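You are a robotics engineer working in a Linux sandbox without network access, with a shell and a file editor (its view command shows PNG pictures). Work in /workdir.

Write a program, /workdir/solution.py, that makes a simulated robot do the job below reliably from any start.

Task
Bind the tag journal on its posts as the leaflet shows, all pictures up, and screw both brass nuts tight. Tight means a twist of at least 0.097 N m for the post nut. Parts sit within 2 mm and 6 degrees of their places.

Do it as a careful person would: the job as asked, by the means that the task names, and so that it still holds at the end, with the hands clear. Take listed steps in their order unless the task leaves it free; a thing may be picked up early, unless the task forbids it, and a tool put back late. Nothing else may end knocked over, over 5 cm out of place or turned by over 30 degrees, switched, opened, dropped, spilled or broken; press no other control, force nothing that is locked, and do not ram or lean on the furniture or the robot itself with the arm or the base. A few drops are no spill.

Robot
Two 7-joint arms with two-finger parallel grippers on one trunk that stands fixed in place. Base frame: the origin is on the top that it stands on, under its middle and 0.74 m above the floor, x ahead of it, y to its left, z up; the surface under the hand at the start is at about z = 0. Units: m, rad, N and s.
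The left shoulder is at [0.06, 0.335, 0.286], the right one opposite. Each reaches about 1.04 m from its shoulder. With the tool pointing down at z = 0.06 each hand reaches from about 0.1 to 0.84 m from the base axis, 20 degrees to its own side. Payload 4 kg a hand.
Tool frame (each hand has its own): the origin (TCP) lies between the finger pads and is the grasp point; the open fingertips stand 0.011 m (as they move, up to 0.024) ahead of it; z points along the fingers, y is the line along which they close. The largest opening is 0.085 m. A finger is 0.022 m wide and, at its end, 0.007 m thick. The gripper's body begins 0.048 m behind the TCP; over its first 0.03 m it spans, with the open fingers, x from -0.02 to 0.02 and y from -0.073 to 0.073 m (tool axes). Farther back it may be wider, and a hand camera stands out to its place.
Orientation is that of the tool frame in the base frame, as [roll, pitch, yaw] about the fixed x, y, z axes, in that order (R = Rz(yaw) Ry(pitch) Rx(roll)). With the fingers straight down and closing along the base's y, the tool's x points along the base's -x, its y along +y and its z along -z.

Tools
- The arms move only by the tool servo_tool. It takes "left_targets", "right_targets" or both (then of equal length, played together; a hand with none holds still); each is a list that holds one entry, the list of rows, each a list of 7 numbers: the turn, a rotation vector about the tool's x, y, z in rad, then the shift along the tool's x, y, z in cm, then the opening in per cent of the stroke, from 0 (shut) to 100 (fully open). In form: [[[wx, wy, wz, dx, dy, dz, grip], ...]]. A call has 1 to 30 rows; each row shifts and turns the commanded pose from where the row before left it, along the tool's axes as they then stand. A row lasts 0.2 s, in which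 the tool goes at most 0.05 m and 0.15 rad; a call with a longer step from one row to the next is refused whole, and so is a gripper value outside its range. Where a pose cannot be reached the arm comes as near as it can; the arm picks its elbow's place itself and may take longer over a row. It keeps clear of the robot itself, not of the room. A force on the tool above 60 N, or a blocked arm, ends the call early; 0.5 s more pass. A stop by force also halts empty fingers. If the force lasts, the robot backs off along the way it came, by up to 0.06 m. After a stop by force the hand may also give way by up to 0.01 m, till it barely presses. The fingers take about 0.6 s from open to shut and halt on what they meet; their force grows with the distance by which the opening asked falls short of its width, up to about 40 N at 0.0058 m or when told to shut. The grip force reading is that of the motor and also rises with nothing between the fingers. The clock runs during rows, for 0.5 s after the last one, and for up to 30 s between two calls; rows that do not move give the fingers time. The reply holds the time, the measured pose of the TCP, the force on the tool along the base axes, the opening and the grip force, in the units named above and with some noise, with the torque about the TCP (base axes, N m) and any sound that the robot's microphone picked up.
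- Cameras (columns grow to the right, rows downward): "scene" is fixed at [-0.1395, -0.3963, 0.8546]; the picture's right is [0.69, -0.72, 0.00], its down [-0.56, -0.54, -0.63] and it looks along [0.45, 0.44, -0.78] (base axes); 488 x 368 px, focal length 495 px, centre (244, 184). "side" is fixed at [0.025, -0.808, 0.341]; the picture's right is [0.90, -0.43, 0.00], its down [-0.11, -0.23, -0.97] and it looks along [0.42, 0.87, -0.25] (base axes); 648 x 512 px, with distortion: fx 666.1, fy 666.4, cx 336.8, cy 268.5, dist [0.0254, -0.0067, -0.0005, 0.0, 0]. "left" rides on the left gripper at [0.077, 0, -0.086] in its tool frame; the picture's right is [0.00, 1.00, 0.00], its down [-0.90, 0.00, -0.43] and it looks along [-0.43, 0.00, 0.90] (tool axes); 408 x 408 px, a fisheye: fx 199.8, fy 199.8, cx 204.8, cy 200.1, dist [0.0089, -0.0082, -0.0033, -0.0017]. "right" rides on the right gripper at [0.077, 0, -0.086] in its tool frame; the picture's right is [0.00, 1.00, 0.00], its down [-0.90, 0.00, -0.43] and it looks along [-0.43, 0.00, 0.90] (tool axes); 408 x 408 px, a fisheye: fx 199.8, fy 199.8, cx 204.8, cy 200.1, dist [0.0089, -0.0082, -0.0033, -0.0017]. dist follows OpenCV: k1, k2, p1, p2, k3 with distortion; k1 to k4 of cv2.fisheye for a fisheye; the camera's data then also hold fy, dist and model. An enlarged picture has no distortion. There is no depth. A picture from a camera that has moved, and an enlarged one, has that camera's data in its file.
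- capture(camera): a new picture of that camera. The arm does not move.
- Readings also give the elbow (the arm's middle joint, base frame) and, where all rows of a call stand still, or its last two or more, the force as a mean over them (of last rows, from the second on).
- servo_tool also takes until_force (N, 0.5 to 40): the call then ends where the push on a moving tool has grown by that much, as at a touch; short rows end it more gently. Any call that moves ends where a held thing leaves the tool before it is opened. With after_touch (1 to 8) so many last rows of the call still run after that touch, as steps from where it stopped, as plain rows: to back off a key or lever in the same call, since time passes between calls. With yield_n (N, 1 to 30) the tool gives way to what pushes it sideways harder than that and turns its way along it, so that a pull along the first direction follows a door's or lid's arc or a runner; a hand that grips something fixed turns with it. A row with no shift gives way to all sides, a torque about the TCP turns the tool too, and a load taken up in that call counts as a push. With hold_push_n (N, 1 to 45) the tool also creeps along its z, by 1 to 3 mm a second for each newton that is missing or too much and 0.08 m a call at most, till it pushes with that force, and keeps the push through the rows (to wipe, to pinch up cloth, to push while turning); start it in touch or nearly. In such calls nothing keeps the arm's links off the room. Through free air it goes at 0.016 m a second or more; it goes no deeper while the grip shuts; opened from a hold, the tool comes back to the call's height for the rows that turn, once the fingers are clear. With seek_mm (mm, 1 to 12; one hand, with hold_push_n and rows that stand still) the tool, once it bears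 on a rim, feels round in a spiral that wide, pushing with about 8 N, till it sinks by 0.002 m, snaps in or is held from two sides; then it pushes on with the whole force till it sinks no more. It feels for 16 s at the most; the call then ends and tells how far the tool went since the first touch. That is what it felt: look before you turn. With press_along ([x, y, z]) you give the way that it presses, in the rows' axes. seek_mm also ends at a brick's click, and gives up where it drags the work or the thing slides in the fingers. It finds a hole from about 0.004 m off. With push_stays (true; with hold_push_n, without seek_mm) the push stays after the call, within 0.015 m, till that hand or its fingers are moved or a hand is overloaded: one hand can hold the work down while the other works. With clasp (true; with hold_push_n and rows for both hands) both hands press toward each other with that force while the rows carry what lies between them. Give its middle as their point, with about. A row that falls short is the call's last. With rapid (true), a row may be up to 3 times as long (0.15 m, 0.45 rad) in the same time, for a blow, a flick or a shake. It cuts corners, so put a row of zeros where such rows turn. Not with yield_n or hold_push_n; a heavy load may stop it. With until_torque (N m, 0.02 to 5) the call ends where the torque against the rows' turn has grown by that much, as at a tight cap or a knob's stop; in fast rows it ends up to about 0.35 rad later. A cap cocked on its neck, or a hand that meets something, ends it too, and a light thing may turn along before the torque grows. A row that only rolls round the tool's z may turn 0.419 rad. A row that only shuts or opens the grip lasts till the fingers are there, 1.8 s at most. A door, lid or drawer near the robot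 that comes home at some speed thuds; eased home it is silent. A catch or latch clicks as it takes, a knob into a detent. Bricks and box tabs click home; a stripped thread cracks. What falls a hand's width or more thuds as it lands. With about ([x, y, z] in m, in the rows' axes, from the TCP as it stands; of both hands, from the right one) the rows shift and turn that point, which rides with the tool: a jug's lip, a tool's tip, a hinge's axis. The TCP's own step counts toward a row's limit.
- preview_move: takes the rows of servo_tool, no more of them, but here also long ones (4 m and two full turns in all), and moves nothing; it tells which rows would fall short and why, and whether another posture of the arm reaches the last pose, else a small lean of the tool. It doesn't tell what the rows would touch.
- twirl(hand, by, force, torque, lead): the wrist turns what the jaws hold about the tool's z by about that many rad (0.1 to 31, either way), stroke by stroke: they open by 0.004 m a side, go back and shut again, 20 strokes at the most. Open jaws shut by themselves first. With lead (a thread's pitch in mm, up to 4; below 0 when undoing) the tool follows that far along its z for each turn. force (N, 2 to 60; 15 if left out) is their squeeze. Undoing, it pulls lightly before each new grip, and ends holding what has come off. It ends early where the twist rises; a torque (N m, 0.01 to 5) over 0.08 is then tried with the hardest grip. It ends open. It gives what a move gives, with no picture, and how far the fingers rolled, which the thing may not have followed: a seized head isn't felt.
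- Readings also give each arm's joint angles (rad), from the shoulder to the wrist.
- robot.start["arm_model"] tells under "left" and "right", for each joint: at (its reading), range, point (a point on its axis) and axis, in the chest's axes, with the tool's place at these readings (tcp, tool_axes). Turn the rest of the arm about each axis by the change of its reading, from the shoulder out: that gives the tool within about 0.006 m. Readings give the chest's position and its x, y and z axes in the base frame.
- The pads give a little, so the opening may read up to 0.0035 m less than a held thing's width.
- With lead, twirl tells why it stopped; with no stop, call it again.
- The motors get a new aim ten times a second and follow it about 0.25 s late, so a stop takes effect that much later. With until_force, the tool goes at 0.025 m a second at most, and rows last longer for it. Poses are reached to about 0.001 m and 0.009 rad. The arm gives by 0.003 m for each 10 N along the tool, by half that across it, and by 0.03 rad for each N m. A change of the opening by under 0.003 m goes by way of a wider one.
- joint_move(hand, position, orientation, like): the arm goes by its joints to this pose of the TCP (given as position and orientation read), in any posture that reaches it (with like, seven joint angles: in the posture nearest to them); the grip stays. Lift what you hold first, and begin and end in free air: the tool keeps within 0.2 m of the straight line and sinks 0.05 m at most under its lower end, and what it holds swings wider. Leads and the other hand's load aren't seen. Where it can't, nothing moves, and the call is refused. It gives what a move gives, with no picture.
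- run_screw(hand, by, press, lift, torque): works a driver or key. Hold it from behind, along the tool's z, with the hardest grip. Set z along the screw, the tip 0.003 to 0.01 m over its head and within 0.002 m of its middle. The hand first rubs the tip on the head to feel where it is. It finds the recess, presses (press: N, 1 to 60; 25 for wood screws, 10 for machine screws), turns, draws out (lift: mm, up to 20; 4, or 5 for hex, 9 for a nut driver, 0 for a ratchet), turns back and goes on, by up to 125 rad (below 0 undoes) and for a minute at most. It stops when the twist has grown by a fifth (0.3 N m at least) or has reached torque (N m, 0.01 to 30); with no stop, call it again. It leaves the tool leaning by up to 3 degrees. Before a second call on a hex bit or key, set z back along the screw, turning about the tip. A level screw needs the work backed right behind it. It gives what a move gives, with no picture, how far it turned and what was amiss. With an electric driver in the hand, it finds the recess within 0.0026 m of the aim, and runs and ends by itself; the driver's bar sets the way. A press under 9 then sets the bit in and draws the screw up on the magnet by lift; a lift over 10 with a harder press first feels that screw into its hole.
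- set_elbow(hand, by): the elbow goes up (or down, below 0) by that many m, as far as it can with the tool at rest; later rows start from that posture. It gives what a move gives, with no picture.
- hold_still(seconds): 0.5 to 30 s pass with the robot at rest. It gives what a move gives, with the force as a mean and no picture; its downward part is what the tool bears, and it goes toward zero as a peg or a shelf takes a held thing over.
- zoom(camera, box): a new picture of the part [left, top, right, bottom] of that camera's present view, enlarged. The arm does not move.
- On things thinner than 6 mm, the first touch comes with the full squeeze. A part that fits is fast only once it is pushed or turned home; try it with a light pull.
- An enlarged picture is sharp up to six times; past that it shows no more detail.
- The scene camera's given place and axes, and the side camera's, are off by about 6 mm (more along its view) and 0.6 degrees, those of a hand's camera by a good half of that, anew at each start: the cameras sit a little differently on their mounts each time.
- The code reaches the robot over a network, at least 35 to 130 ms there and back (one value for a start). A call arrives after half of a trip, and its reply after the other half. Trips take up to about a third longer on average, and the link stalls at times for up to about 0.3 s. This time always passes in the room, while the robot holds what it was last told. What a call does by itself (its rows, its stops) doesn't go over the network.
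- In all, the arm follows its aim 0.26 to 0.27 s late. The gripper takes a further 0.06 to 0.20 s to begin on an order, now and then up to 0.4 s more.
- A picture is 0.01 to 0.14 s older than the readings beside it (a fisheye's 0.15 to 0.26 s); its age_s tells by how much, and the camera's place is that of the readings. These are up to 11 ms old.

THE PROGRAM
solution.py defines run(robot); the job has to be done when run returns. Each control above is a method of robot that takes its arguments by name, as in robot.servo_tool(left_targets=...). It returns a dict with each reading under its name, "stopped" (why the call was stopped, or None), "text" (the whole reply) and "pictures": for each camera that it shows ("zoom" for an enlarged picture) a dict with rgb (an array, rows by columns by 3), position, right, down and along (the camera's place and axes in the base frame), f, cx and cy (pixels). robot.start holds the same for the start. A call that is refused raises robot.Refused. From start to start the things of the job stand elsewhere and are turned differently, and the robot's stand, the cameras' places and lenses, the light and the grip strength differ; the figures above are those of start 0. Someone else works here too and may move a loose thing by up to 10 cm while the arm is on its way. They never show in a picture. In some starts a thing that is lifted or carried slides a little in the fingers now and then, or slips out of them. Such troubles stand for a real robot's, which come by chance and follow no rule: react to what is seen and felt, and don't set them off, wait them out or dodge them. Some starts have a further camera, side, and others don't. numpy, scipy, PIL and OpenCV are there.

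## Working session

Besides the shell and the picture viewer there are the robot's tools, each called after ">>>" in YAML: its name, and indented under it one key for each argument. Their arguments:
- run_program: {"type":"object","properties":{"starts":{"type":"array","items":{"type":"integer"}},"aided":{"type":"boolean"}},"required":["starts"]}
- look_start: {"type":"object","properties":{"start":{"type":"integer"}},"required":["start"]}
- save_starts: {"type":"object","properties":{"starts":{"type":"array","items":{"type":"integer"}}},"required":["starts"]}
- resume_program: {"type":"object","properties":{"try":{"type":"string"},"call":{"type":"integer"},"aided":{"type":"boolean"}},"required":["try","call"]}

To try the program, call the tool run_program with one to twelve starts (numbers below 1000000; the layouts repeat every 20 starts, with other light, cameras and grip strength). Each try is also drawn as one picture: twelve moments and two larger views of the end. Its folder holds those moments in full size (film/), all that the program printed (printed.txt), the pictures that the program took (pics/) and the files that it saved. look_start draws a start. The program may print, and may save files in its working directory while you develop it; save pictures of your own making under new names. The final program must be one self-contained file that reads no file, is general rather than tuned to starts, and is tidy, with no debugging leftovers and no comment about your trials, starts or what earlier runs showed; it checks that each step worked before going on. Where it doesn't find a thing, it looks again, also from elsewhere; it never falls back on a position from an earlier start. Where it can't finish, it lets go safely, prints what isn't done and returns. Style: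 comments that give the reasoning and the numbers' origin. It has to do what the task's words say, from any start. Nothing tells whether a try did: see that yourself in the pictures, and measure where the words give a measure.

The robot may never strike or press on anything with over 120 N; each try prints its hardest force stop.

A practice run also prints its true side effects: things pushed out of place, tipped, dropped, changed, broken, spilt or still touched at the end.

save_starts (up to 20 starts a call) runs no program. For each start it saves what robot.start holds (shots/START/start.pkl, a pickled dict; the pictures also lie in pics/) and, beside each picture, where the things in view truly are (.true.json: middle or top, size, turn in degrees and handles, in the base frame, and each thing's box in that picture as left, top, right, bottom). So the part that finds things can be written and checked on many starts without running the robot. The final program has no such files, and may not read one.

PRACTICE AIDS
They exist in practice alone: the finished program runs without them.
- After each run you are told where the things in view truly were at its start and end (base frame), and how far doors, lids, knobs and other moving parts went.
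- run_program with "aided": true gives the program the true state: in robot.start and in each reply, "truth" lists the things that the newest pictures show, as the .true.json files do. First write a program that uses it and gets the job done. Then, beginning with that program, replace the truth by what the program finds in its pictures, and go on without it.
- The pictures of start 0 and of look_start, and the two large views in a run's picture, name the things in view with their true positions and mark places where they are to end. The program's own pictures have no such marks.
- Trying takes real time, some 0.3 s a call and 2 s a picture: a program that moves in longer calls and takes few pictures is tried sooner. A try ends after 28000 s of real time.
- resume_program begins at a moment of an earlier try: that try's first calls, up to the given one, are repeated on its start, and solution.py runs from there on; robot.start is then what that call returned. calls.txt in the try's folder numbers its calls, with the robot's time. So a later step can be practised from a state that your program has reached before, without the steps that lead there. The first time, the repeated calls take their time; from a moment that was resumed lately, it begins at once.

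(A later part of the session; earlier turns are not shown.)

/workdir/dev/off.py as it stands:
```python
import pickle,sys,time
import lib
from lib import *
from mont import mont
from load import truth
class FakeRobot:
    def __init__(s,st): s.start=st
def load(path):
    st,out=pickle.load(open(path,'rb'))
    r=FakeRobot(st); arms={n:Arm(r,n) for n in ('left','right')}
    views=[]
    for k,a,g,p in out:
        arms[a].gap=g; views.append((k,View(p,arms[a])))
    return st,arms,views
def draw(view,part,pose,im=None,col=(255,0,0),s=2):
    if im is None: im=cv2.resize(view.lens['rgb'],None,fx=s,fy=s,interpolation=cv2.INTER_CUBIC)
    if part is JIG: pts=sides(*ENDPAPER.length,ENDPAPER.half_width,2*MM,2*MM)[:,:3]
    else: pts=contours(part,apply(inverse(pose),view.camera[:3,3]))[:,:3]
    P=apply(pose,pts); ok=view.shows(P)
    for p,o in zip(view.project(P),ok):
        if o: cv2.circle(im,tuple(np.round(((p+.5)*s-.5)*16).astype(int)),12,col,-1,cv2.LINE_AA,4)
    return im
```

```bash
cd /workdir; grep -nE '^Trouble|^--|nut#|jig#|twirl' runs/036_start114/debug.txt | cut -c1-200 | sed -n 1,90p
```

```text
5:-- pink page block False 132.5
13:  jig#27 score 0.77 d [-2.6, 1.3, 0.1] rpy [0.0, -0.0, 0.2]
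22:-- spacer strip False 143.1
31:  jig#33 score 0.84 d [-0.9, 4.4, 0.0] rpy [-0.0, -0.0, -1.9]
42:-- yellow page block False 143.1
51:  jig#39 score 0.76 d [1.3, 1.0, -0.0] rpy [-0.0, -0.0, -1.8]
57:-- spacer strip False 143.1
67:  jig#45 score 0.86 d [-0.1, 4.4, -0.0] rpy [0.0, -0.0, -1.5]
74:-- blue page block False 143.1
82:  jig#52 score 0.75 d [2.1, 2.1, -0.0] rpy [-0.0, 0.0, -0.9]
88:-- spacer strip False 143.1
99:  jig#61 score 0.84 d [0.2, 4.3, 0.0] rpy [0.0, -0.0, -0.6]
106:-- orange page block False 143.1
114:  jig#68 score 0.75 d [-3.9, 1.8, 0.0] rpy [0.0, -0.0, 0.4]
129:-- spacer strip False 143.1
139:  jig#75 score 0.80 d [-1.5, 4.0, 0.0] rpy [-0.0, -0.0, 1.3]
149:-- front cover False 143.1
157:  jig#81 score 0.75 d [-2.8, 0.7, 0.0] rpy [-0.0, 0.0, 2.2]
166:-- leather strip False 143.1
176:  jig#91 score 0.69 d [-6.9, 3.7, 0.0] rpy [0.0, -0.0, 1.5]
190:  nut#107 left guess [181.1, -187.3, 19.0] -> ([169.8, -184.1, 7.0], 2, [0.0, 0.0, 1.0]) [0.9] [1, 1]
199:Trouble (screw on the first nut): the fingers missed
206:  postnut#121 q=0.26 [316.4, 236.6, 67.4] d [1.0, -0.5, 1.0]
209:  nut#124 left guess [126.8, -139.0, 19.0] -> ([115.3, -136.6, 8.0], 2, [0.0, -0.0, 1.0]) [0.85] [1, 1]
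229:  nut#126 left guess [349.2, -114.8, 14.8] -> ([349.6, -114.1, 13.5], 0, [0.0, 0.0, 1.0]) [0.94] [0, 0]
234:  jig#128 score 0.81 d [-8.1, -1.2, 0.0] rpy [-0.0, -0.0, 2.8]
235:  heldnut#129 q=1.00 [313.6, 234.4, 87.5] d [-0.2, 0.1, 0.2]
239:  postnut#130 q=0.66 [314.0, 236.2, 71.4] d [0.1, 0.3, -2.0]
243:    twirl 31 0.11 -> False [314.3, 235.3, 93.7] |fingers rolled: 16.755|strokes: 6
244:  postnut#134 q=0.75 [313.9, 236.7, 69.0] d [-0.4, 1.7, -2.2]
248:    twirl 31 0.11 -> False [314.5, 235.9, 91.1] |fingers rolled: 16.581|strokes: 6
249:  postnut#138 q=0.67 [313.2, 237.0, 69.5] d [-0.7, 1.1, -1.5]
252:    twirl 31 0.11 -> True [313.9, 238.9, 91.2] |fingers rolled: 6.44|strokes: 4|stopped: the twist at the wrist rose to the torque asked for
253:    twirl 1.0 0.135 -> True [314.4, 239.7, 90.6] |fingers rolled: 0.14|strokes: 2|stopped: the twist at the wrist rose to the torque asked for
255:  postnut#141 q=0.65 [326.2, 236.9, 70.4] d [3.5, -0.4, 0.4]
257:Trouble (screw on the first nut): a post has no nut
265:  postnut#156 q=0.61 [326.5, 236.3, 72.1] d [2.9, 0.4, 2.3]
268:  nut#159 left guess [219.3, -130.0, 19.0] -> ([214.9, -130.7, 12.6], 0, [0.0, 0.0, 1.0]) [0.91] [0, 0]
273:  jig#161 score 0.74 d [-1.3, -0.4, 0.0] rpy [0.0, -0.0, 12.7]
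274:  heldnut#161 q=0.87 [312.0, 235.8, 91.0] d [-0.1, -0.3, 0.8]
278:Trouble (screw on the first nut): the left arm fell short of its goal
286:  postnut#174 q=0.61 [327.5, 235.8, 71.4] d [3.7, 0.4, 1.0]
288:  nut#177 left guess [220.7, -130.3, 19.0] -> ([215.4, -133.0, 14.1], 0, [0.0, -0.0, 1.0]) [0.91] [0, 0]
294:  jig#179 score 0.72 d [-3.1, 1.2, 0.1] rpy [-0.0, -0.0, 10.6]
295:  heldnut#179 q=0.85 [311.9, 235.3, 88.2] d [-0.1, -0.2, -0.1]
310:  postnut#180 q=0.30 [315.7, 229.0, 55.1] d [-2.0, 1.8, -5.9]
312:Trouble (screw on the first nut): a post has no nut
317:  postnut#195 q=0.32 [315.4, 235.2, 80.4] d [3.1, 3.5, 7.0]
320:  nut#198 left guess [375.5, -46.1, 19.0] -> None [] None
321:  nut#200 right guess [409.5, -46.1, 19.0] -> None [] None
322:  nut#202 left guess [398.9, 398.7, 19.0] -> None [] None
325:  nut#204 left guess [389.9, 137.6, 19.0] -> None [0.31, 0.39, 0.34, 0.26, 0.41, 0.47, 0.34, 0.3, 0.41, 0.39, 0.38, 0.38, 0.25, 0.3, 0.49, 0.46, 0.36, 0.4] None
326:  nut#206 right guess [333.1, 202.1, 34.0] -> None [0.62, 0.42, 0.41, 0.39, 0.34, 0.35, 0.48, 0.32, 0.4, 0.62, 0.43, 0.36, 0.38, 0.4, 0.4, 0.42, 0.33, 0.45] None
327:  nut#208 right guess [333.5, 223.9, 34.0] -> ([311.0, 234.5, 32.0], 0, [-0.0, 0.0, 1.0]) [0.22, 0.34, 0.34, 0.27, 0.34, 0.28, 0.35, 0.27, 0.34, 0.93] [0, 0]
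334:  jig#210 score 0.72 d [0.5, -1.3, 0.1] rpy [0.0, -0.0, 12.6]
335:  heldnut#210 q=0.89 [312.9, 235.5, 89.4] d [-0.1, 0.2, 0.1]
341:  postnut#211 q=0.28 [313.5, 233.5, 77.7] d [2.5, 1.6, 4.7]
343:Trouble (screw on the first nut): a post has no nut
350:  postnut#226 q=0.30 [315.4, 234.4, 80.4] d [4.2, 2.7, 7.5]
353:  nut#229 left guess [418.9, 239.6, 19.0] -> ([420.5, 227.1, 40.8], 0, [0.0, -0.0, 1.0]) [0.76, 0.39, 0.28, 0.43, 0.44, 0.39, 0.3, 0.27, 0.44] [0, 0]
358:  jig#231 score 0.64 d [-1.7, -0.8, 0.0] rpy [0.0, -0.0, 13.8]
359:  heldnut#231 q=0.81 [312.1, 234.6, 90.2] d [-0.2, 0.3, 1.2]
373:  postnut#232 q=0.28 [312.0, 234.9, 70.6] d [2.0, -3.3, 2.0]
375:Trouble (screw on the first nut): a post has no nut
381:  postnut#247 q=0.27 [316.4, 237.8, 55.7] d [-3.0, -0.9, -6.0]
386:  nut#250 left guess [322.0, 320.9, 19.0] -> None [0.32, 0.53, 0.28, 0.64, 0.43, 0.33, 0.29, 0.64, 0.32, 0.32, 0.52, 0.47, 0.56, 0.33, 0.53, 0.64, 0.62, 0.33] None
388:  nut#252 right guess [317.6, 290.6, 19.0] -> None [0.45, 0.42, 0.34, 0.36, 0.36, 0.48, 0.32, 0.45, 0.46, 0.46, 0.41, 0.32, 0.36, 0.39, 0.49, 0.35, 0.28, 0.36] None
389:  nut#254 left guess [324.0, 340.9, 19.0] -> None [0.34, 0.32, 0.43, 0.45, 0.33, 0.34, 0.34, 0.48, 0.28, 0.29, 0.39, 0.25, 0.5, 0.3, 0.38, 0.47, 0.5, 0.25] None
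390:  nut#256 right guess [308.0, 230.9, 34.0] -> ([311.1, 229.7, 32.5], 0, [0.0, -0.0, 1.0]) [0.96] [0, 0]
395:  jig#258 score 0.60 d [0.5, -0.8, 0.1] rpy [0.0, -0.0, 12.3]
396:  heldnut#258 q=0.88 [311.5, 236.2, 89.3] d [-0.2, 0.2, -0.1]
401:  postnut#259 q=0.31 [314.6, 235.8, 80.0] d [3.1, 3.4, 7.5]
403:Trouble (screw on the first nut): a post has no nut
408:  postnut#274 q=0.34 [312.2, 232.9, 74.6] d [0.8, 0.6, 2.0]
410:  nut#277 right guess [322.6, 310.5, 19.0] -> None [0.24, 0.5, 0.48, 0.51, 0.31, 0.41, 0.29, 0.52, 0.34] None
411:  nut#279 right guess [324.2, 285.1, 19.0] -> None [0.44, 0.46, 0.41, 0.36, 0.39, 0.5, 0.44, 0.39, 0.33, 0.47, 0.4, 0.47, 0.4, 0.44, 0.47, 0.46, 0.45, 0.3] None
413:  nut#281 left guess [324.6, 338.5, 19.0] -> None [0.27, 0.45, 0.55, 0.51, 0.3, 0.39, 0.54, 0.54, 0.29, 0.31, 0.43, 0.56, 0.51, 0.31, 0.45, 0.45, 0.52, 0.39] None
415:  nut#283 left guess [374.6, -43.5, 19.0] -> None [] None
416:  nut#285 right guess [310.6, 234.5, 34.0] -> ([313.1, 234.7, 33.1], 0, [0.0, -0.0, 1.0]) [0.97] [0, 0]
421:  jig#287 score 0.58 d [1.7, -0.5, 0.1] rpy [0.0, -0.0, 12.3]
422:  heldnut#287 q=0.77 [312.0, 235.2, 89.4] d [0.0, 0.3, -0.1]
428:  postnut#288 q=0.24 [314.9, 236.0, 80.2] d [3.6, 3.9, 7.5]
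430:Trouble (screw on the first nut): a post has no nut
```

```bash
cd /workdir; sed -n '100,266p' runs/036_start114/debug.txt | cut -c1-230
```

```text
  fit#61+1 left spacer q=0.98 [297.1, 241.9, 83.2] rpy [-0.2, -0.2, 89.8] | d [0.1, -1.4, -0.1] rpy [-0.1, 0.0, 0.1]
    left [('until_force', 3)] stop=18 (left hand): TOUCH at [293.1, 241.1, 71.1] aim-err [-0.6, -0.2, 0.0] goal [293.7, 241.3, 68.0] F [-0.2  0.6  0.2] gap 0.0139
    gap asked 0.0239 got 0.0236 F [-0.07  0.16  0.43] at [293.1, 241.1, 71.1] aim-err [-0.6, -0.2, 0.0]
  fit#62+1 left spacer q=0.77 [294.4, 240.9, 49.3] rpy [-0.0, -0.1, -89.5] | d [0.5, -0.3, -0.5] rpy [-0.0, -0.1, 0.2]
  fit#63+1 left blue p q=0.68 [294.8, 239.2, 47.2] rpy [-0.0, -0.0, -90.6] | d [2.2, 0.1, 0.4] rpy [-0.0, -0.0, -0.9]
  fit#64+1 left blue p q=0.68 [294.8, 239.2, 47.2] rpy [-0.0, -0.0, -90.6] | d [2.3, 0.1, 0.4] rpy [-0.0, -0.0, -0.9]
-- orange page block False 143.1
  fit#65+1 left orange q=0.99 [395.3, 408.7, 19.5] rpy [0.0, -0.1, -91.7] | d [-0.0, 0.1, 0.5] rpy [0.0, -0.1, -1.6]
  fit#66+2 left orange q=0.98 [395.2, 408.7, 19.6] rpy [-0.0, -0.2, -91.6] | d [-0.0, -0.1, 0.1] rpy [-0.1, -0.1, 0.0]
    left [('until_force', 5)] stop=None at [395.6, 403.3, 45.5] aim-err [0.6, -0.4, 0.1] goal [395.0, 403.7, 45.4] F [ 0.3  0.6 -0.7] gap 0.0664
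    left [('until_force', 3)] stop=None at [394.8, 402.1, 30.9] aim-err [-0.2, -1.6, 0.5] goal [395.0, 403.7, 30.4] F [ 0.3 -0.1 -0.3] gap 0.0664
    gap asked 0.0000 got 0.0541 F [ 0.19 -0.03  0.25] at [394.9, 403.0, 33.5] aim-err [-0.1, -0.7, 0.1]
    picked t=462.5 cost 0.44 [395.0, 403.7, 33.4] rpy [180.0, -0.2, -91.6] grip force 39.3
  skew -0.7
  jig#68 score 0.75 d [-3.9, 1.8, 0.0] rpy [0.0, -0.0, 0.4]
  fit#68+1 left orange q=0.89 [293.9, 238.7, 83.7] rpy [0.1, -0.2, -91.7] | d [-0.2, 0.1, 0.2] rpy [0.1, 0.2, -0.1]
    left [('until_force', 3)] stop=7 (left hand): TOUCH at [295.4, 233.4, 86.5] aim-err [0.7, -0.7, 0.0] goal [294.7, 234.1, 66.4] F [0.6 0.9 1.1] gap 0.0541
    left [] stop=None at [295.1, 233.3, 86.0] aim-err [0.4, -0.8, 1.2] goal [294.7, 234.1, 84.8] F [-0.3  2.   2.1] gap 0.0541
    wiggle [-0.0, -1.8, -0.0] [0.] -> [295.1, 233.3, 86.0] F [-0.3  2.   2.1]
    left [('until_force', 3)] stop=2 (left hand): TOUCH at [294.9, 233.3, 85.7] aim-err [0.2, -0.8, 0.0] goal [294.7, 234.1, 66.4] F [ 0.3 -0.4 -0.5] gap 0.0541
    left [] stop=None at [294.9, 233.6, 81.7] aim-err [0.2, -0.5, -2.3] goal [294.7, 234.1, 84.0] F [-0.2  0.3  0.9] gap 0.0541
    wiggle [1.9, -0.8, -0.0] [0.012] -> [294.9, 233.6, 81.7] F [-0.2  0.3  0.9]
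    left [('until_force', 3)] stop=5 (left hand): TOUCH at [294.5, 233.7, 77.5] aim-err [-0.2, -0.4, 0.0] goal [294.7, 234.1, 66.4] F [ 0.4 -0.4  0.6] gap 0.0541
    wiggle [1.6, 1.7, 0.0] [0.024] -> [294.2, 233.5, 75.6] F [ 0.4  0.1 -0.6]
    left [('until_force', 3)] stop=5 (left hand): TOUCH at [294.5, 233.5, 69.9] aim-err [-0.2, -0.6, 0.0] goal [294.7, 234.1, 66.4] F [-0.1 -0.4  0.9] gap 0.0541
    gap asked 0.0641 got 0.065 F [-0.04  0.09  0.07] at [294.5, 233.5, 69.8] aim-err [-0.2, -0.6, -0.1]
    left [] stop=None at [295.4, 233.5, 115.9] aim-err [0.7, -0.6, -2.1] goal [294.7, 234.1, 118.0] F [0.19 0.08 0.  ] gap 0.065
  fit#69+1 left orange q=0.82 [294.7, 238.6, 54.1] rpy [0.0, -0.0, -91.4] | d [0.5, -0.1, 0.3] rpy [0.0, -0.0, -0.8]
  fit#70+1 left orange q=0.81 [294.8, 238.6, 54.1] rpy [0.0, -0.0, -91.4] | d [0.6, -0.1, 0.3] rpy [0.0, -0.0, -0.8]
-- spacer strip False 143.1
    left [] stop=None at [271.7, -109.6, 116.1] aim-err [0.9, 0.5, -1.9] goal [270.8, -110.1, 118.0] F [-0.05  0.01 -0.13] gap 0.0256
  fit#71+1 left spacer q=0.66 [270.1, -59.9, 18.3] rpy [-0.1, -0.0, 90.0] | d [0.2, 0.7, -0.7] rpy [-0.1, -0.0, 0.0]
  fit#72+1 left spacer q=0.76 [266.9, -56.8, 8.6] rpy [9.9, -0.2, 92.6] | d [3.3, 4.0, -10.4] rpy [9.9, -0.2, 2.6]
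  fit#73+2 left spacer q=0.70 [270.4, -60.2, 19.4] rpy [-0.7, -0.1, 90.0] | d [-0.3, -0.3, 1.1] rpy [-0.6, -0.1, -0.0]
    left [('until_force', 5)] stop=None at [270.9, -59.1, 50.6] aim-err [0.7, 1.1, 0.1] goal [270.2, -60.2, 50.5] F [-0.2 -0.3  0.2] gap 0.0256
    left [('until_force', 3)] stop=None at [270.2, -59.4, 38.3] aim-err [0.0, 0.8, 0.4] goal [270.2, -60.2, 37.9] F [-0.6 -0.6  0. ] gap 0.0256
    gap asked 0.0000 got 0.0139 F [-0.02  0.08 -0.02] at [270.2, -59.6, 38.5] aim-err [0.0, 0.6, 0.0]
    picked t=525.1 cost 0.18 [270.2, -60.2, 38.5] rpy [-179.9, -0.7, -0.0] grip force 39.6
  skew 1.0
  jig#75 score 0.80 d [-1.5, 4.0, 0.0] rpy [-0.0, -0.0, 1.3]
  fit#75+1 left spacer q=1.00 [292.7, 238.5, 81.0] rpy [1.2, 0.1, 89.5] | d [0.1, 1.0, -1.3] rpy [1.3, 0.0, -0.1]
    left [('until_force', 3)] stop=9 (left hand): TOUCH at [296.0, 238.5, 90.6] aim-err [0.8, 0.0, 0.0] goal [295.2, 238.5, 76.2] F [-0.2 -0.9 -0.5] gap 0.0139
    wiggle [0.0, 1.8, 0.0] [0.] -> [295.9, 239.2, 87.4] F [-0.5 -0.2  0.6]
    left [('until_force', 3)] stop=5 (left hand): TOUCH at [296.3, 238.8, 82.5] aim-err [1.1, 0.3, 0.0] goal [295.2, 238.5, 76.2] F [-0.1  1.2 -0.6] gap 0.0139
    wiggle [-1.9, 0.8, 0.0] [0.012] -> [296.1, 238.9, 80.3] F [-0.3 -0.4  0.9]
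    left [('until_force', 3)] stop=3 (left hand): TOUCH at [296.2, 238.6, 78.4] aim-err [1.0, 0.1, 0.0] goal [295.2, 238.5, 76.2] F [-0.8  0.   0.3] gap 0.0139
    gap asked 0.0239 got 0.024 F [-0.3   0.    0.19] at [296.2, 238.7, 78.3] aim-err [1.0, 0.2, -0.1]
  fit#76+1 left spacer q=0.81 [296.0, 238.3, 56.2] rpy [-0.0, -0.0, -91.0] | d [0.2, 1.2, -0.6] rpy [-0.0, -0.0, 0.4]
  fit#77+1 left orange q=0.79 [296.1, 236.8, 54.2] rpy [-0.0, -0.0, -92.5] | d [1.8, 1.4, 0.4] rpy [-0.0, -0.0, -1.2]
-- front cover False 143.1
  fit#78+1 left front  q=1.00 [391.9, 31.0, 19.0] rpy [-0.2, -0.1, -90.0] | d [-0.0, -0.9, -0.0] rpy [-0.2, -0.1, 0.0]
  fit#79+2 left front  q=1.00 [391.9, 30.9, 19.0] rpy [-0.2, -0.1, -90.0] | d [0.1, 0.0, 0.0] rpy [-0.1, 0.0, -0.0]
    left [('until_force', 5)] stop=None at [391.1, 25.9, 44.6] aim-err [-0.9, -0.0, -0.3] goal [392.0, 25.9, 44.9] F [-0.5  0.5  0.3] gap 0.0706
    left [('until_force', 3)] stop=None at [392.1, 26.0, 29.3] aim-err [0.1, 0.1, -0.4] goal [392.0, 25.9, 29.7] F [-0.8  0.4  1.1] gap 0.0706
    gap asked 0.0000 got 0.0578 F [-0.11  0.12  0.21] at [392.4, 25.9, 32.1] aim-err [0.4, -0.0, -0.8]
    picked t=581.5 cost 0.45 [392.0, 25.9, 32.9] rpy [179.8, -0.1, -90.0] grip force 39.7
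  skew 1.1
  jig#81 score 0.75 d [-2.8, 0.7, 0.0] rpy [-0.0, 0.0, 2.2]
  fit#81+1 left front  q=0.83 [295.7, 236.5, 83.6] rpy [0.2, 0.2, -90.9] | d [0.3, 0.1, 0.6] rpy [0.3, 0.1, 0.4]
    left [('until_force', 3)] stop=7 (left hand): TOUCH at [295.4, 231.3, 85.3] aim-err [-0.4, -0.5, 0.0] goal [295.8, 231.8, 72.0] F [-0.3 -0.6  1.1] gap 0.0578
    wiggle [-0.0, -1.8, -0.0] [0.] -> [295.1, 231.7, 83.4] F [-0.4  1.4 -0.4]
    left [('until_force', 3)] stop=6 (left hand): TOUCH at [294.9, 231.7, 76.3] aim-err [-0.9, -0.1, 0.0] goal [295.8, 231.8, 72.0] F [-0.1  0.   0.4] gap 0.0578
    gap asked 0.0678 got 0.0674 F [0.   0.32 0.09] at [294.6, 230.8, 76.3] aim-err [-1.2, -1.0, 0.0]
  fit#82+1 left front  q=0.70 [295.2, 235.8, 60.9] rpy [0.0, -0.0, -91.5] | d [1.0, -0.8, 1.1] rpy [0.0, -0.0, 1.0]
  fit#83+1 left front  q=0.69 [295.2, 235.8, 60.8] rpy [0.0, -0.0, -91.6] | d [1.0, -0.8, 1.0] rpy [0.0, -0.0, 1.0]
  fit#84+1 left front  q=0.69 [295.2, 235.8, 60.8] rpy [0.0, -0.0, -91.5] | d [1.0, -0.8, 1.1] rpy [0.0, -0.0, 1.0]
-- leather strip False 143.1
  fit#85+1 left leathe q=0.59 [270.1, -152.1, 18.4] rpy [-0.0, -0.0, 90.1] | d [-0.0, 0.7, -0.6] rpy [-0.0, -0.0, 0.1]
  fit#86+1 left leathe q=0.78 [267.5, -149.6, 10.6] rpy [7.1, -0.1, 92.0] | d [2.5, 3.4, -8.4] rpy [7.1, -0.1, 2.0]
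  fit#87+2 left leathe q=0.61 [270.0, -152.1, 18.5] rpy [0.3, -0.0, 90.1] | d [-2.6, -1.5, 8.1] rpy [-6.8, -0.2, -1.9]
  fit#89+2 left leathe q=0.60 [270.1, -152.2, 18.6] rpy [0.1, -0.0, 90.1] | d [-2.6, -1.5, 8.2] rpy [-7.0, -0.1, -2.0]
    left [('until_force', 5)] stop=None at [270.8, -152.8, 49.5] aim-err [0.7, -0.7, -0.1] goal [270.1, -152.1, 49.6] F [-0.3  0.5  0. ] gap 0.026
    left [('until_force', 3)] stop=None at [270.4, -152.6, 37.3] aim-err [0.3, -0.5, 0.2] goal [270.1, -152.1, 37.1] F [-0.3  0.5 -0.1] gap 0.026
    gap asked 0.0000 got 0.0138 F [-0.05 -0.12  0.03] at [270.5, -152.6, 37.6] aim-err [0.4, -0.5, -0.0]
    picked t=629.5 cost 0.21 [270.1, -152.1, 37.6] rpy [-180.0, 0.3, 0.1] grip force 39.5
  skew -1.8
  jig#91 score 0.69 d [-6.9, 3.7, 0.0] rpy [0.0, -0.0, 1.5]
  fit#92+1 left leathe q=0.99 [293.9, 236.2, 81.9] rpy [0.2, -0.2, 86.6] | d [0.2, 0.1, 0.3] rpy [0.0, 0.0, -0.1]
    left [('until_force', 3)] stop=9 (left hand): TOUCH at [294.9, 236.1, 90.0] aim-err [-0.4, 0.4, 0.0] goal [295.3, 235.7, 80.6] F [ 0.2 -0.4  0.9] gap 0.0138
    left [] stop=None at [295.3, 236.1, 88.3] aim-err [-0.0, 0.4, 0.0] goal [295.3, 235.7, 88.3] F [ 2.8 -1.1  2.5] gap 0.0138
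    wiggle [0.1, 1.8, 0.0] [0.] -> [295.3, 236.1, 88.3] F [ 2.8 -1.1  2.5]
    left [('until_force', 3)] stop=3 (left hand): TOUCH at [294.8, 236.5, 86.0] aim-err [-0.5, 0.8, 0.0] goal [295.3, 235.7, 80.6] F [ 2.3  0.2 -1.3] gap 0.0138
    gap asked 0.0238 got 0.0237 F [ 0.35 -0.01 -0.01] at [294.0, 235.6, 86.7] aim-err [-1.3, -0.1, 0.7]
  fit#93+1 left leathe q=0.91 [295.9, 235.9, 62.2] rpy [0.0, -0.1, -90.6] | d [-0.1, 0.7, -0.6] rpy [0.0, -0.1, 0.9]
  fit#94+1 left front  q=0.75 [295.6, 234.7, 60.1] rpy [-0.0, -0.0, -92.2] | d [1.1, 0.4, 0.3] rpy [-0.0, -0.0, -0.7]
    left [] stop=None at [413.2, 322.6, 250.4] aim-err [-1.8, 2.6, 0.4] goal [415.0, 320.0, 250.0] F [ 0.15 -0.09 -0.08] gap 0.0852
    left [] stop=None at [381.9, 478.1, 340.9] aim-err [1.9, -1.9, 0.9] goal [380.0, 480.0, 340.0] F [0.23 0.16 0.04] gap 0.0852
    right [] stop=None at [415.3, 118.7, 248.1] aim-err [0.3, -1.3, -1.9] goal [415.0, 120.0, 250.0] F [ 0.17 -0.07 -0.12] gap 0.0852
survey () leaflet [491.7, 180.1, -0.0] rpy [0.0, 0.0, -2.7]
    right [] stop=None at [379.0, -479.3, 342.3] aim-err [-1.0, 0.7, 2.3] goal [380.0, -480.0, 340.0] F [-0.16 -0.06 -0.25] gap 0.0852
  nut#107 left guess [181.1, -187.3, 19.0] -> ([169.8, -184.1, 7.0], 2, [0.0, 0.0, 1.0]) [0.9] [1, 1]
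  work place left (0, np.float64(0.0), np.float64(-0.62), np.float64(0.62)) (array([ 0.35  , -0.11  ,  0.0074]), np.float64(-1.570796326794897)) 1.6
    left [('until_force', 5)] stop=None at [168.5, -184.0, 41.0] aim-err [-1.3, 0.1, -0.6] goal [169.8, -184.1, 41.6] F [ 0.5 -0.2 -1.3] gap 0.0264
    left [('until_force', 3)] stop=None at [167.5, -183.9, 29.8] aim-err [-2.3, 0.2, 0.7] goal [169.8, -184.1, 29.1] F [0.4 0.2 0.3] gap 0.0264
    left [] stop=None at [167.5, -183.7, 30.6] aim-err [-2.3, 0.4, 1.0] goal [169.8, -184.1, 29.6] F [-0.2  1.   0.8] gap 0.0264
    left [] stop=None at [167.5, -183.7, 30.6] aim-err [-2.3, 0.4, 1.0] goal [169.8, -184.1, 29.6] F [ 0.1   0.1  -0.05] gap 0.0001
    gap asked 0.0000 got 0.0001 F [ 0.1   0.1  -0.05] at [167.5, -183.7, 30.6] aim-err [-2.3, 0.4, 1.0]
    left [] stop=None at [167.5, -183.7, 30.6] aim-err [-2.3, 0.4, 1.0] goal [169.8, -184.1, 29.6] F [ 0.09 -0.15  0.02] gap 0.027
    gap asked 0.0268 got 0.027 F [ 0.09 -0.15  0.02] at [167.5, -183.7, 30.6] aim-err [-2.3, 0.4, 1.0]
Trouble (screw on the first nut): the fingers missed
    left [] stop=None at [368.8, 369.3, 248.5] aim-err [-1.2, -0.7, -1.5] goal [370.0, 370.0, 250.0] F [-0.03  0.07  0.02] gap 0.0851
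    right [] stop=None at [368.8, -212.4, 250.0] aim-err [-1.2, -2.4, 0.0] goal [370.0, -210.0, 250.0] F [ 0.05  0.02 -0.01] gap 0.0852
    right [] stop=None at [373.0, -398.0, 249.5] aim-err [3.0, 2.0, -0.5] goal [370.0, -400.0, 250.0] F [0.04 0.1  0.04] gap 0.0852
survey (1,) leaflet [491.7, 180.1, -0.0] rpy [0.0, 0.0, -2.7]
    right [] stop=None at [292.1, 212.2, 119.4] aim-err [-2.7, -2.7, 1.4] goal [294.8, 214.9, 118.0] F [ 0.16 -0.16 -0.06] gap 0.0852
    right [] stop=None at [294.7, 217.1, 116.9] aim-err [-0.1, 2.2, -1.1] goal [294.8, 214.9, 118.0] F [0.3  0.13 0.  ] gap 0.0852
  postnut#121 q=0.26 [316.4, 236.6, 67.4] d [1.0, -0.5, 1.0]
  fit#123+1 right front  q=0.77 [295.6, 236.1, 60.2] rpy [-0.0, -0.0, -92.3] | d [-1.3, -0.1, -0.0] rpy [-0.0, -0.0, -0.2]
    left [] stop=None at [77.6, -137.5, 119.9] aim-err [0.8, 1.5, 1.9] goal [76.8, -139.0, 118.0] F [-0.16 -0.08  0.03] gap 0.0266
  nut#124 left guess [126.8, -139.0, 19.0] -> ([115.3, -136.6, 8.0], 2, [0.0, -0.0, 1.0]) [0.85] [1, 1]
  work place left (0, np.float64(0.0), np.float64(-0.62), np.float64(0.62)) (array([ 0.35  , -0.11  ,  0.0074]), np.float64(-1.570796326794897)) 1.6
    left [] stop=None at [116.0, -138.2, 116.2] aim-err [0.7, -1.6, -1.8] goal [115.3, -136.6, 118.0] F [-0.15  0.01 -0.2 ] gap 0.0266
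    left [('until_force', 5)] stop=None at [115.2, -138.4, 42.9] aim-err [-0.1, -1.8, 0.3] goal [115.3, -136.6, 42.6] F [ 1.1  0.  -0.2] gap 0.0266
    left [('until_force', 3)] stop=None at [114.9, -136.4, 29.5] aim-err [-0.4, 0.2, -0.6] goal [115.3, -136.6, 30.1] F [ 0.2 -0.2  0.4] gap 0.0266
    gap asked 0.0000 got 0.0138 F [ 0.07 -0.04  0.24] at [114.6, -136.6, 30.3] aim-err [-0.7, 0.0, -0.3]
    picked t=840.3 cost 0.00 [115.3, -136.6, 30.6] rpy [-180.0, 0.0, -90.0] grip force 39.3
    left [] stop=None at [347.7, -109.3, 119.4] aim-err [-2.3, 0.6, 1.4] goal [350.0, -109.9, 118.0] F [-0.2  -0.18 -0.3 ] gap 0.0138
    left [] stop=None at [352.0, -111.7, 117.0] aim-err [2.0, -1.8, -1.0] goal [350.0, -109.9, 118.0] F [ 0.15  0.09 -0.41] gap 0.0138
    left [('until_force', 5)] stop=None at [350.3, -109.9, 48.9] aim-err [0.3, 0.0, -0.8] goal [350.0, -109.9, 49.7] F [ 0.2 -0.3  0.8] gap 0.0138
    left [('until_force', 3)] stop=7 (left hand): TOUCH at [350.0, -109.6, 38.4] aim-err [-0.0, 0.3, 0.0] goal [350.0, -109.9, 17.7] F [0.9 0.1 1. ] gap 0.0138
    gap asked 0.0198 got 0.02 F [-0.08  0.12  0.04] at [350.0, -109.6, 38.3] aim-err [-0.0, 0.3, -0.1]
    left [('until_force', 2)] stop=6 (left hand): TOUCH at [349.2, -122.1, 34.1] aim-err [-0.5, -0.7, 0.0] goal [349.7, -121.4, 28.5] F [ 0.3  0.2 -0.3] gap 0.02
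    gap asked 0.0000 got 0.0138 F [ 0.29  0.06 -0.12] at [348.5, -121.8, 35.9] aim-err [-1.0, -0.2, 0.9]
    left [('until_force', 2)] stop=13 (left hand): TOUCH at [349.8, -98.5, 35.1] aim-err [-0.0, -0.9, 0.0] goal [349.9, -97.6, 30.1] F [-0.5 -0.8  0.4] gap 0.0138
    gap asked 0.0198 got 0.02 F [0.22 0.03 0.22] at [349.9, -98.6, 35.1] aim-err [0.1, -1.0, 0.0]
    left [('until_force', 2)] stop=6 (left hand): TOUCH at [349.9, -124.9, 33.8] aim-err [0.2, -0.9, 0.0] goal [349.7, -124.0, 27.5] F [0.2 0.5 1.4] gap 0.02
    gap asked 0.0000 got 0.0149 F [-0.02 -0.03  0.16] at [349.1, -123.9, 35.9] aim-err [-0.5, -0.1, 0.8]
    left [('until_force', 2)] stop=12 (left hand): TOUCH at [349.2, -101.3, 36.0] aim-err [-0.5, -1.5, -0.0] goal [349.7, -99.8, 29.8] F [-0.5  0.3  1.5] gap 0.0149
    gap asked 0.0249 got 0.0243 F [ 0.07  0.18 -0.05] at [349.1, -101.3, 35.9] aim-err [-0.6, -1.5, -0.1]
  nut#126 left guess [349.2, -114.8, 14.8] -> ([349.6, -114.1, 13.5], 0, [0.0, 0.0, 1.0]) [0.94] [0, 0]
    left [('until_force', 5)] stop=None at [350.3, -115.2, 47.3] aim-err [0.7, -1.1, -0.8] goal [349.6, -114.1, 48.1] F [ 0.  -0.1 -0.5] gap 0.0264
    left [('until_force', 3)] stop=None at [349.8, -115.5, 36.2] aim-err [0.2, -1.4, 0.7] goal [349.6, -114.1, 35.5] F [-0.2 -0.3 -0.2] gap 0.0264
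    gap asked 0.0000 got 0.0144 F [-0.08  0.03  0.14] at [350.2, -114.4, 36.4] aim-err [0.6, -0.3, 0.3]
    picked t=931.9 cost 0.02 [349.6, -114.1, 36.1] rpy [180.0, 0.0, -60.0] grip force 40.0
  jig#128 score 0.81 d [-8.1, -1.2, 0.0] rpy [-0.0, -0.0, 2.8]
  heldnut#129 q=1.00 [313.6, 234.4, 87.5] d [-0.2, 0.1, 0.2]
    left [('until_force', 2)] stop=8 (left hand): TOUCH at [314.4, 236.0, 95.6] aim-err [0.2, 0.5, 0.0] goal [314.2, 235.5, 93.2] F [0.4 0.3 0. ] gap 0.0144
    left [('hold_push_n', 3)] stop=None at [314.0, 235.6, 95.0] aim-err [-0.8, 0.5, -0.6] goal [314.8, 235.1, 95.6] F [0.1 0.8 0.7] gap 0.0144
    gap asked 0.0244 got 0.0243 F [-0.17 -0.04  0.09] at [314.2, 235.6, 94.0] aim-err [0.2, 0.0, -1.0]
  postnut#130 q=0.66 [314.0, 236.2, 71.4] d [0.1, 0.3, -2.0]
  fit#132+1 left front  q=0.64 [295.3, 234.4, 60.3] rpy [-0.0, -0.0, -90.8] | d [1.6, -0.2, 0.5] rpy [-0.0, -0.0, 1.6]
  fit#133+1 left front  q=0.63 [295.2, 234.4, 60.3] rpy [-0.0, -0.0, -90.8] | d [1.6, -0.3, 0.5] rpy [-0.0, -0.0, 1.6]
    left [('until_force', 3)] stop=None at [313.1, 235.0, 93.4] aim-err [-0.9, -1.2, -0.6] goal [314.0, 236.2, 94.0] F [ 0.3  0.8 -0.5] gap 0.0268
    twirl 31 0.11 -> False [314.3, 235.3, 93.7] |fingers rolled: 16.755|strokes: 6
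  postnut#134 q=0.75 [313.9, 236.7, 69.0] d [-0.4, 1.7, -2.2]
  fit#136+1 left front  q=0.60 [294.5, 235.7, 60.2] rpy [-0.0, -0.0, -93.9] | d [-1.2, -0.8, 0.4] rpy [-0.0, -0.0, -3.1]
  fit#137+1 left front  q=0.59 [294.9, 235.6, 60.1] rpy [-0.0, -0.0, -94.6] | d [-1.2, -0.4, 0.3] rpy [-0.0, -0.0, -3.8]
    left [('until_force', 3)] stop=None at [313.1, 236.3, 90.4] aim-err [-0.8, -0.4, -1.2] goal [313.9, 236.7, 91.6] F [0.4 0.6 0.3] gap 0.0272
    twirl 31 0.11 -> False [314.5, 235.9, 91.1] |fingers rolled: 16.581|strokes: 6
  postnut#138 q=0.67 [313.2, 237.0, 69.5] d [-0.7, 1.1, -1.5]
  fit#140+1 left front  q=0.68 [294.4, 240.7, 60.0] rpy [-0.0, -0.0, -106.3] | d [-5.0, -0.4, 0.2] rpy [-0.0, -0.0, -12.4]
    left [('until_force', 3)] stop=None at [314.0, 236.9, 91.9] aim-err [0.8, -0.1, -0.2] goal [313.2, 237.0, 92.1] F [ 0.   0.6 -0.2] gap 0.0272
    twirl 31 0.11 -> True [313.9, 238.9, 91.2] |fingers rolled: 6.44|strokes: 4|stopped: the twist at the wrist rose to the torque asked for
    twirl 1.0 0.135 -> True [314.4, 239.7, 90.6] |fingers rolled: 0.14|strokes: 2|stopped: the twist at the wrist rose to the torque asked for
    left [] stop=None at [313.5, 236.8, 118.8] aim-err [1.3, 1.3, 0.8] goal [312.2, 235.5, 118.0] F [0.06 0.06 0.09] gap 0.0269
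  postnut#141 q=0.65 [326.2, 236.9, 70.4] d [3.5, -0.4, 0.4]
  fit#143 front cover NO COLOUR at [294.4, 240.7, 59.8] rpy [0.0, 0.0, -106.3]
Trouble (screw on the first nut): a post has no nut
    right [] stop=None at [349.8, 69.3, 251.4] aim-err [-1.5, -0.7, 1.4] goal [351.3, 70.0, 250.0] F [-0.29  0.3  -0.03] gap 0.0854
    right [] stop=None at [349.0, -121.1, 250.2] aim-err [-2.3, -1.1, 0.2] goal [351.3, -120.0, 250.0] F [-0.04  0.    0.1 ] gap 0.0854
    right [] stop=None at [351.5, -308.9, 251.9] aim-err [0.2, 1.1, 1.9] goal [351.3, -310.0, 250.0] F [-0.16  0.02  0.17] gap 0.0854
    right [] stop=None at [350.1, -498.3, 250.9] aim-err [-1.2, 1.7, 0.9] goal [351.3, -500.0, 250.0] F [0.14 0.08 0.05] gap 0.0854
survey (2,) leaflet [491.7, 180.1, -0.0] rpy [0.0, 0.0, -2.7]
    right [] stop=None at [291.4, 221.8, 114.6] aim-err [2.5, 0.2, -3.4] goal [288.9, 221.6, 118.0] F [-0.11  0.04  0.29] gap 0.0854
    right [] stop=None at [313.0, 233.7, 120.6] aim-err [0.8, -1.9, 2.6] goal [312.2, 235.6, 118.0] F [ 0.02  0.23 -0.26] gap 0.0271
  postnut#156 q=0.61 [326.5, 236.3, 72.1] d [2.9, 0.4, 2.3]
  fit#158 front cover NO COLOUR at [294.5, 240.8, 60.3] rpy [0.0, 0.0, -106.2]
```

```bash
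cd /workdir; ls runs/036_start114 | head -20; ls runs/036_start114/film; cat runs/036_start114/printed.txt | cut -c1-200; cd dev; python3 v.py 036_start114 94 132 136 140 143 158
```

```text
calls.txt
debug.txt
film
film.png
log.pkl
pics
printed.txt
solution.py
00_0s.png
01_61s.png
02_110s.png
03_202s.png
04_332s.png
05_525s.png
06_726s.png
07_1036s.png
08_1323s.png
09_1636s.png
10_1921s.png
11_2258s.png
Trouble (screw on the first nut): the fingers missed
Trouble (screw on the first nut): a post has no nut
Trouble (screw on the first nut): the left arm fell short of its goal
Trouble (screw on the first nut): a post has no nut
Trouble (screw on the first nut): a post has no nut
Trouble (screw on the first nut): a post has no nut
Trouble (screw on the first nut): a post has no nut
Trouble (screw on the first nut): a post has no nut
Not done: screw on the first nut; screw on the second nut; tighten the first nut again
```

View /workdir/dev/v1.png

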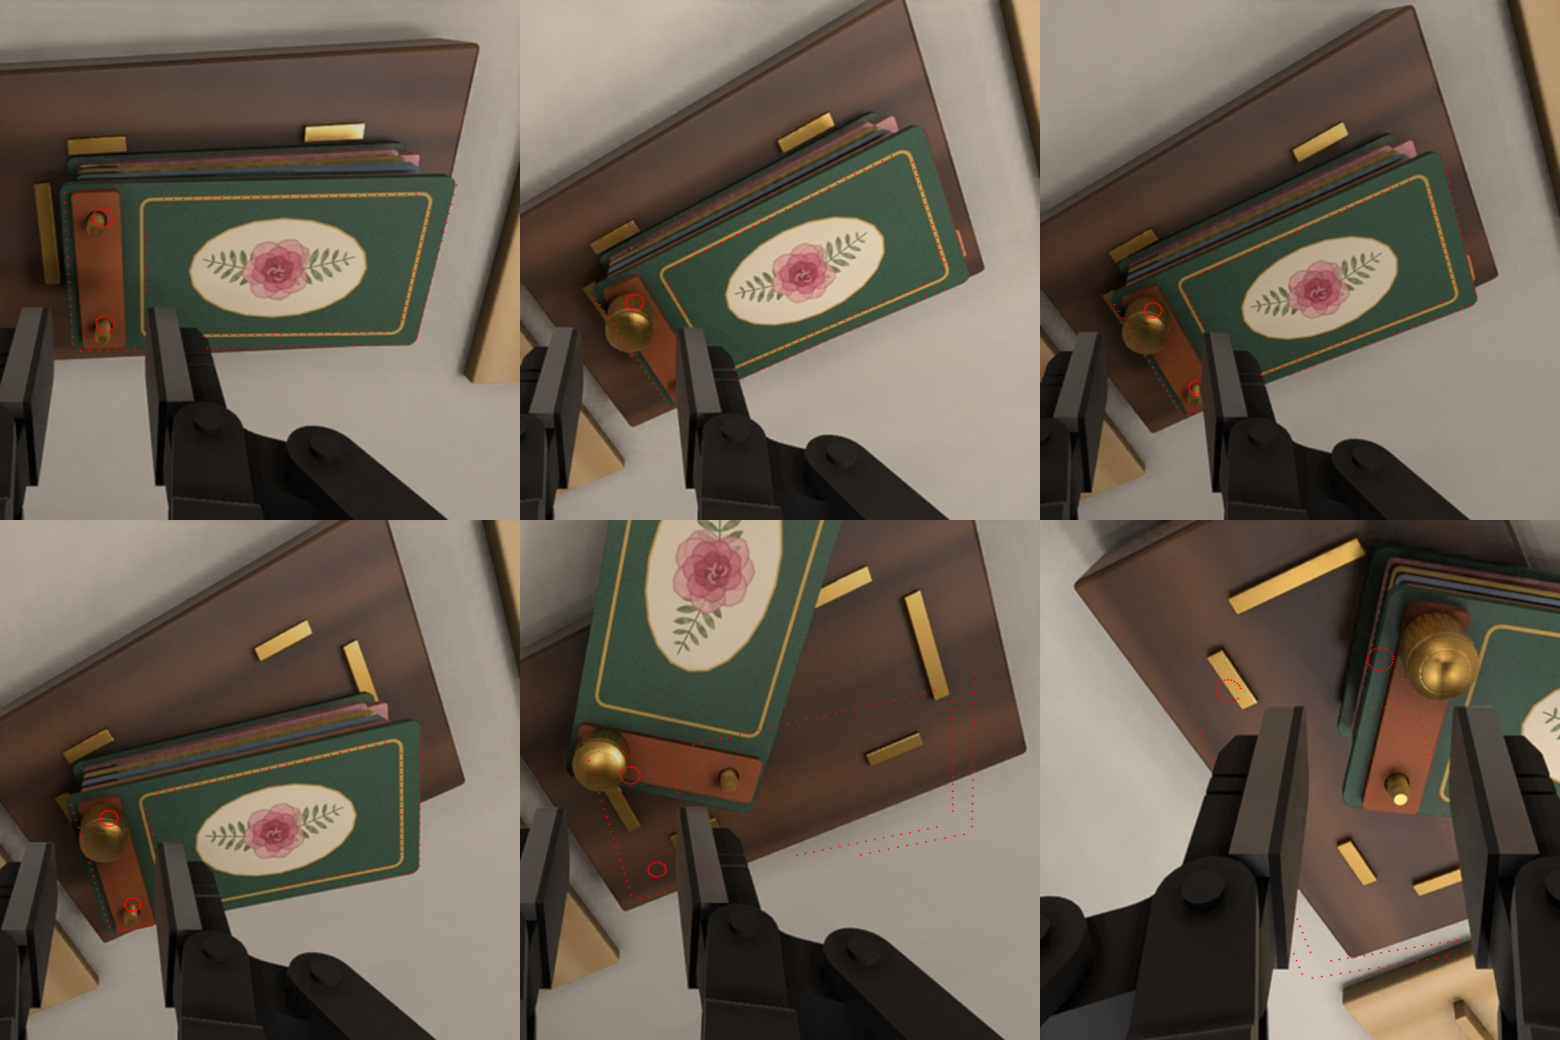

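```bash
cd /workdir; sed -n '1,100p' runs/036_start114/debug.txt | grep -E 'calib|fit#.*\| d|^--' | cut -c1-170 | grep -vE 'q=.* \[(39|27|26)[0-9]\.' ; cd dev; python3 v.py 036_start114 35 47 63 77 91 128
```

```text
calibrate right 7 0.98 [-1.8, -3.0, 8.0, 3.8, 2.5, -4.9] [295.0, 148.9, 29.3] rpy [0.0, 0.0, 90.1]
calibrate left 5 0.99 [2.4, 0.2, -8.2, -0.3, 1.5, 3.1] [294.9, 148.7, 28.8] rpy [0.0, 0.0, 90.0]
-- pink page block False 132.5
  fit#27+1 left pink p q=0.98 [295.3, 239.6, 82.1] rpy [0.0, -0.2, -88.3] | d [0.4, 0.1, -0.6] rpy [0.2, 0.0, 0.0]
  fit#28+1 left pink p q=0.94 [294.5, 241.3, 33.7] rpy [0.0, -0.0, -88.3] | d [-0.6, -0.3, 0.9] rpy [0.0, -0.0, 1.7]
  fit#29+1 left pink p q=0.94 [294.6, 241.3, 33.6] rpy [0.0, -0.0, -88.3] | d [-0.6, -0.2, 0.9] rpy [0.0, -0.0, 1.6]
-- spacer strip False 143.1
  fit#33+1 left spacer q=0.99 [295.2, 243.4, 83.3] rpy [0.6, 0.0, 92.9] | d [0.2, -0.2, -0.6] rpy [0.5, 0.1, -0.0]
  fit#34+1 left spacer q=0.73 [294.8, 241.1, 35.6] rpy [0.0, -0.0, -87.2] | d [0.2, 0.2, -0.2] rpy [0.0, -0.0, 1.2]
  fit#35+1 left pink p q=0.79 [295.4, 240.0, 33.1] rpy [-0.0, -0.0, -87.9] | d [1.4, 0.7, 0.3] rpy [-0.0, -0.0, 0.4]
-- yellow page block False 143.1
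  fit#39+1 left yellow q=0.95 [294.8, 239.5, 81.5] rpy [-0.3, 0.5, -88.5] | d [0.4, 0.0, -0.4] rpy [-0.1, 0.4, 0.2]
  fit#40+1 left yellow q=0.91 [294.3, 241.7, 40.6] rpy [0.0, -0.0, -88.7] | d [-1.8, -1.0, 0.8] rpy [0.0, -0.0, -0.8]
  fit#41+1 left yellow q=0.93 [294.4, 241.7, 40.6] rpy [0.0, -0.0, -88.7] | d [-1.7, -1.0, 0.8] rpy [0.0, -0.0, -0.8]
-- spacer strip False 143.1
  fit#45+1 left spacer q=1.00 [294.2, 241.4, 82.5] rpy [0.4, -0.2, 91.5] | d [0.2, 0.5, 1.0] rpy [0.6, 0.0, 0.0]
  fit#46+1 left spacer q=0.73 [294.2, 241.1, 42.2] rpy [0.0, -0.0, -89.3] | d [0.5, -0.2, -0.6] rpy [0.0, -0.0, -0.6]
  fit#47+1 left yellow q=0.55 [294.7, 240.8, 40.0] rpy [0.0, -0.0, -89.0] | d [0.9, 0.3, 0.2] rpy [0.0, -0.0, -0.3]
  fit#48+1 left yellow q=0.55 [294.8, 240.8, 40.1] rpy [-0.0, -0.0, -89.0] | d [0.9, 0.4, 0.3] rpy [-0.0, -0.0, -0.3]
-- blue page block False 143.1
  fit#52+1 left blue p q=0.95 [294.7, 239.8, 81.5] rpy [-0.1, -0.3, -89.6] | d [0.1, 0.1, -0.9] rpy [-0.1, -0.3, 0.2]
  fit#53+1 left blue p q=0.85 [294.6, 241.4, 47.5] rpy [0.0, -0.0, -89.7] | d [-0.6, -0.1, 0.7] rpy [0.0, -0.0, -0.7]
  fit#54+1 left blue p q=0.85 [294.7, 241.4, 47.6] rpy [0.0, -0.0, -89.7] | d [-0.6, 0.0, 0.8] rpy [0.0, -0.0, -0.7]
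-- spacer strip False 143.1
  fit#61+1 left spacer q=0.98 [297.1, 241.9, 83.2] rpy [-0.2, -0.2, 89.8] | d [0.1, -1.4, -0.1] rpy [-0.1, 0.0, 0.1]
```

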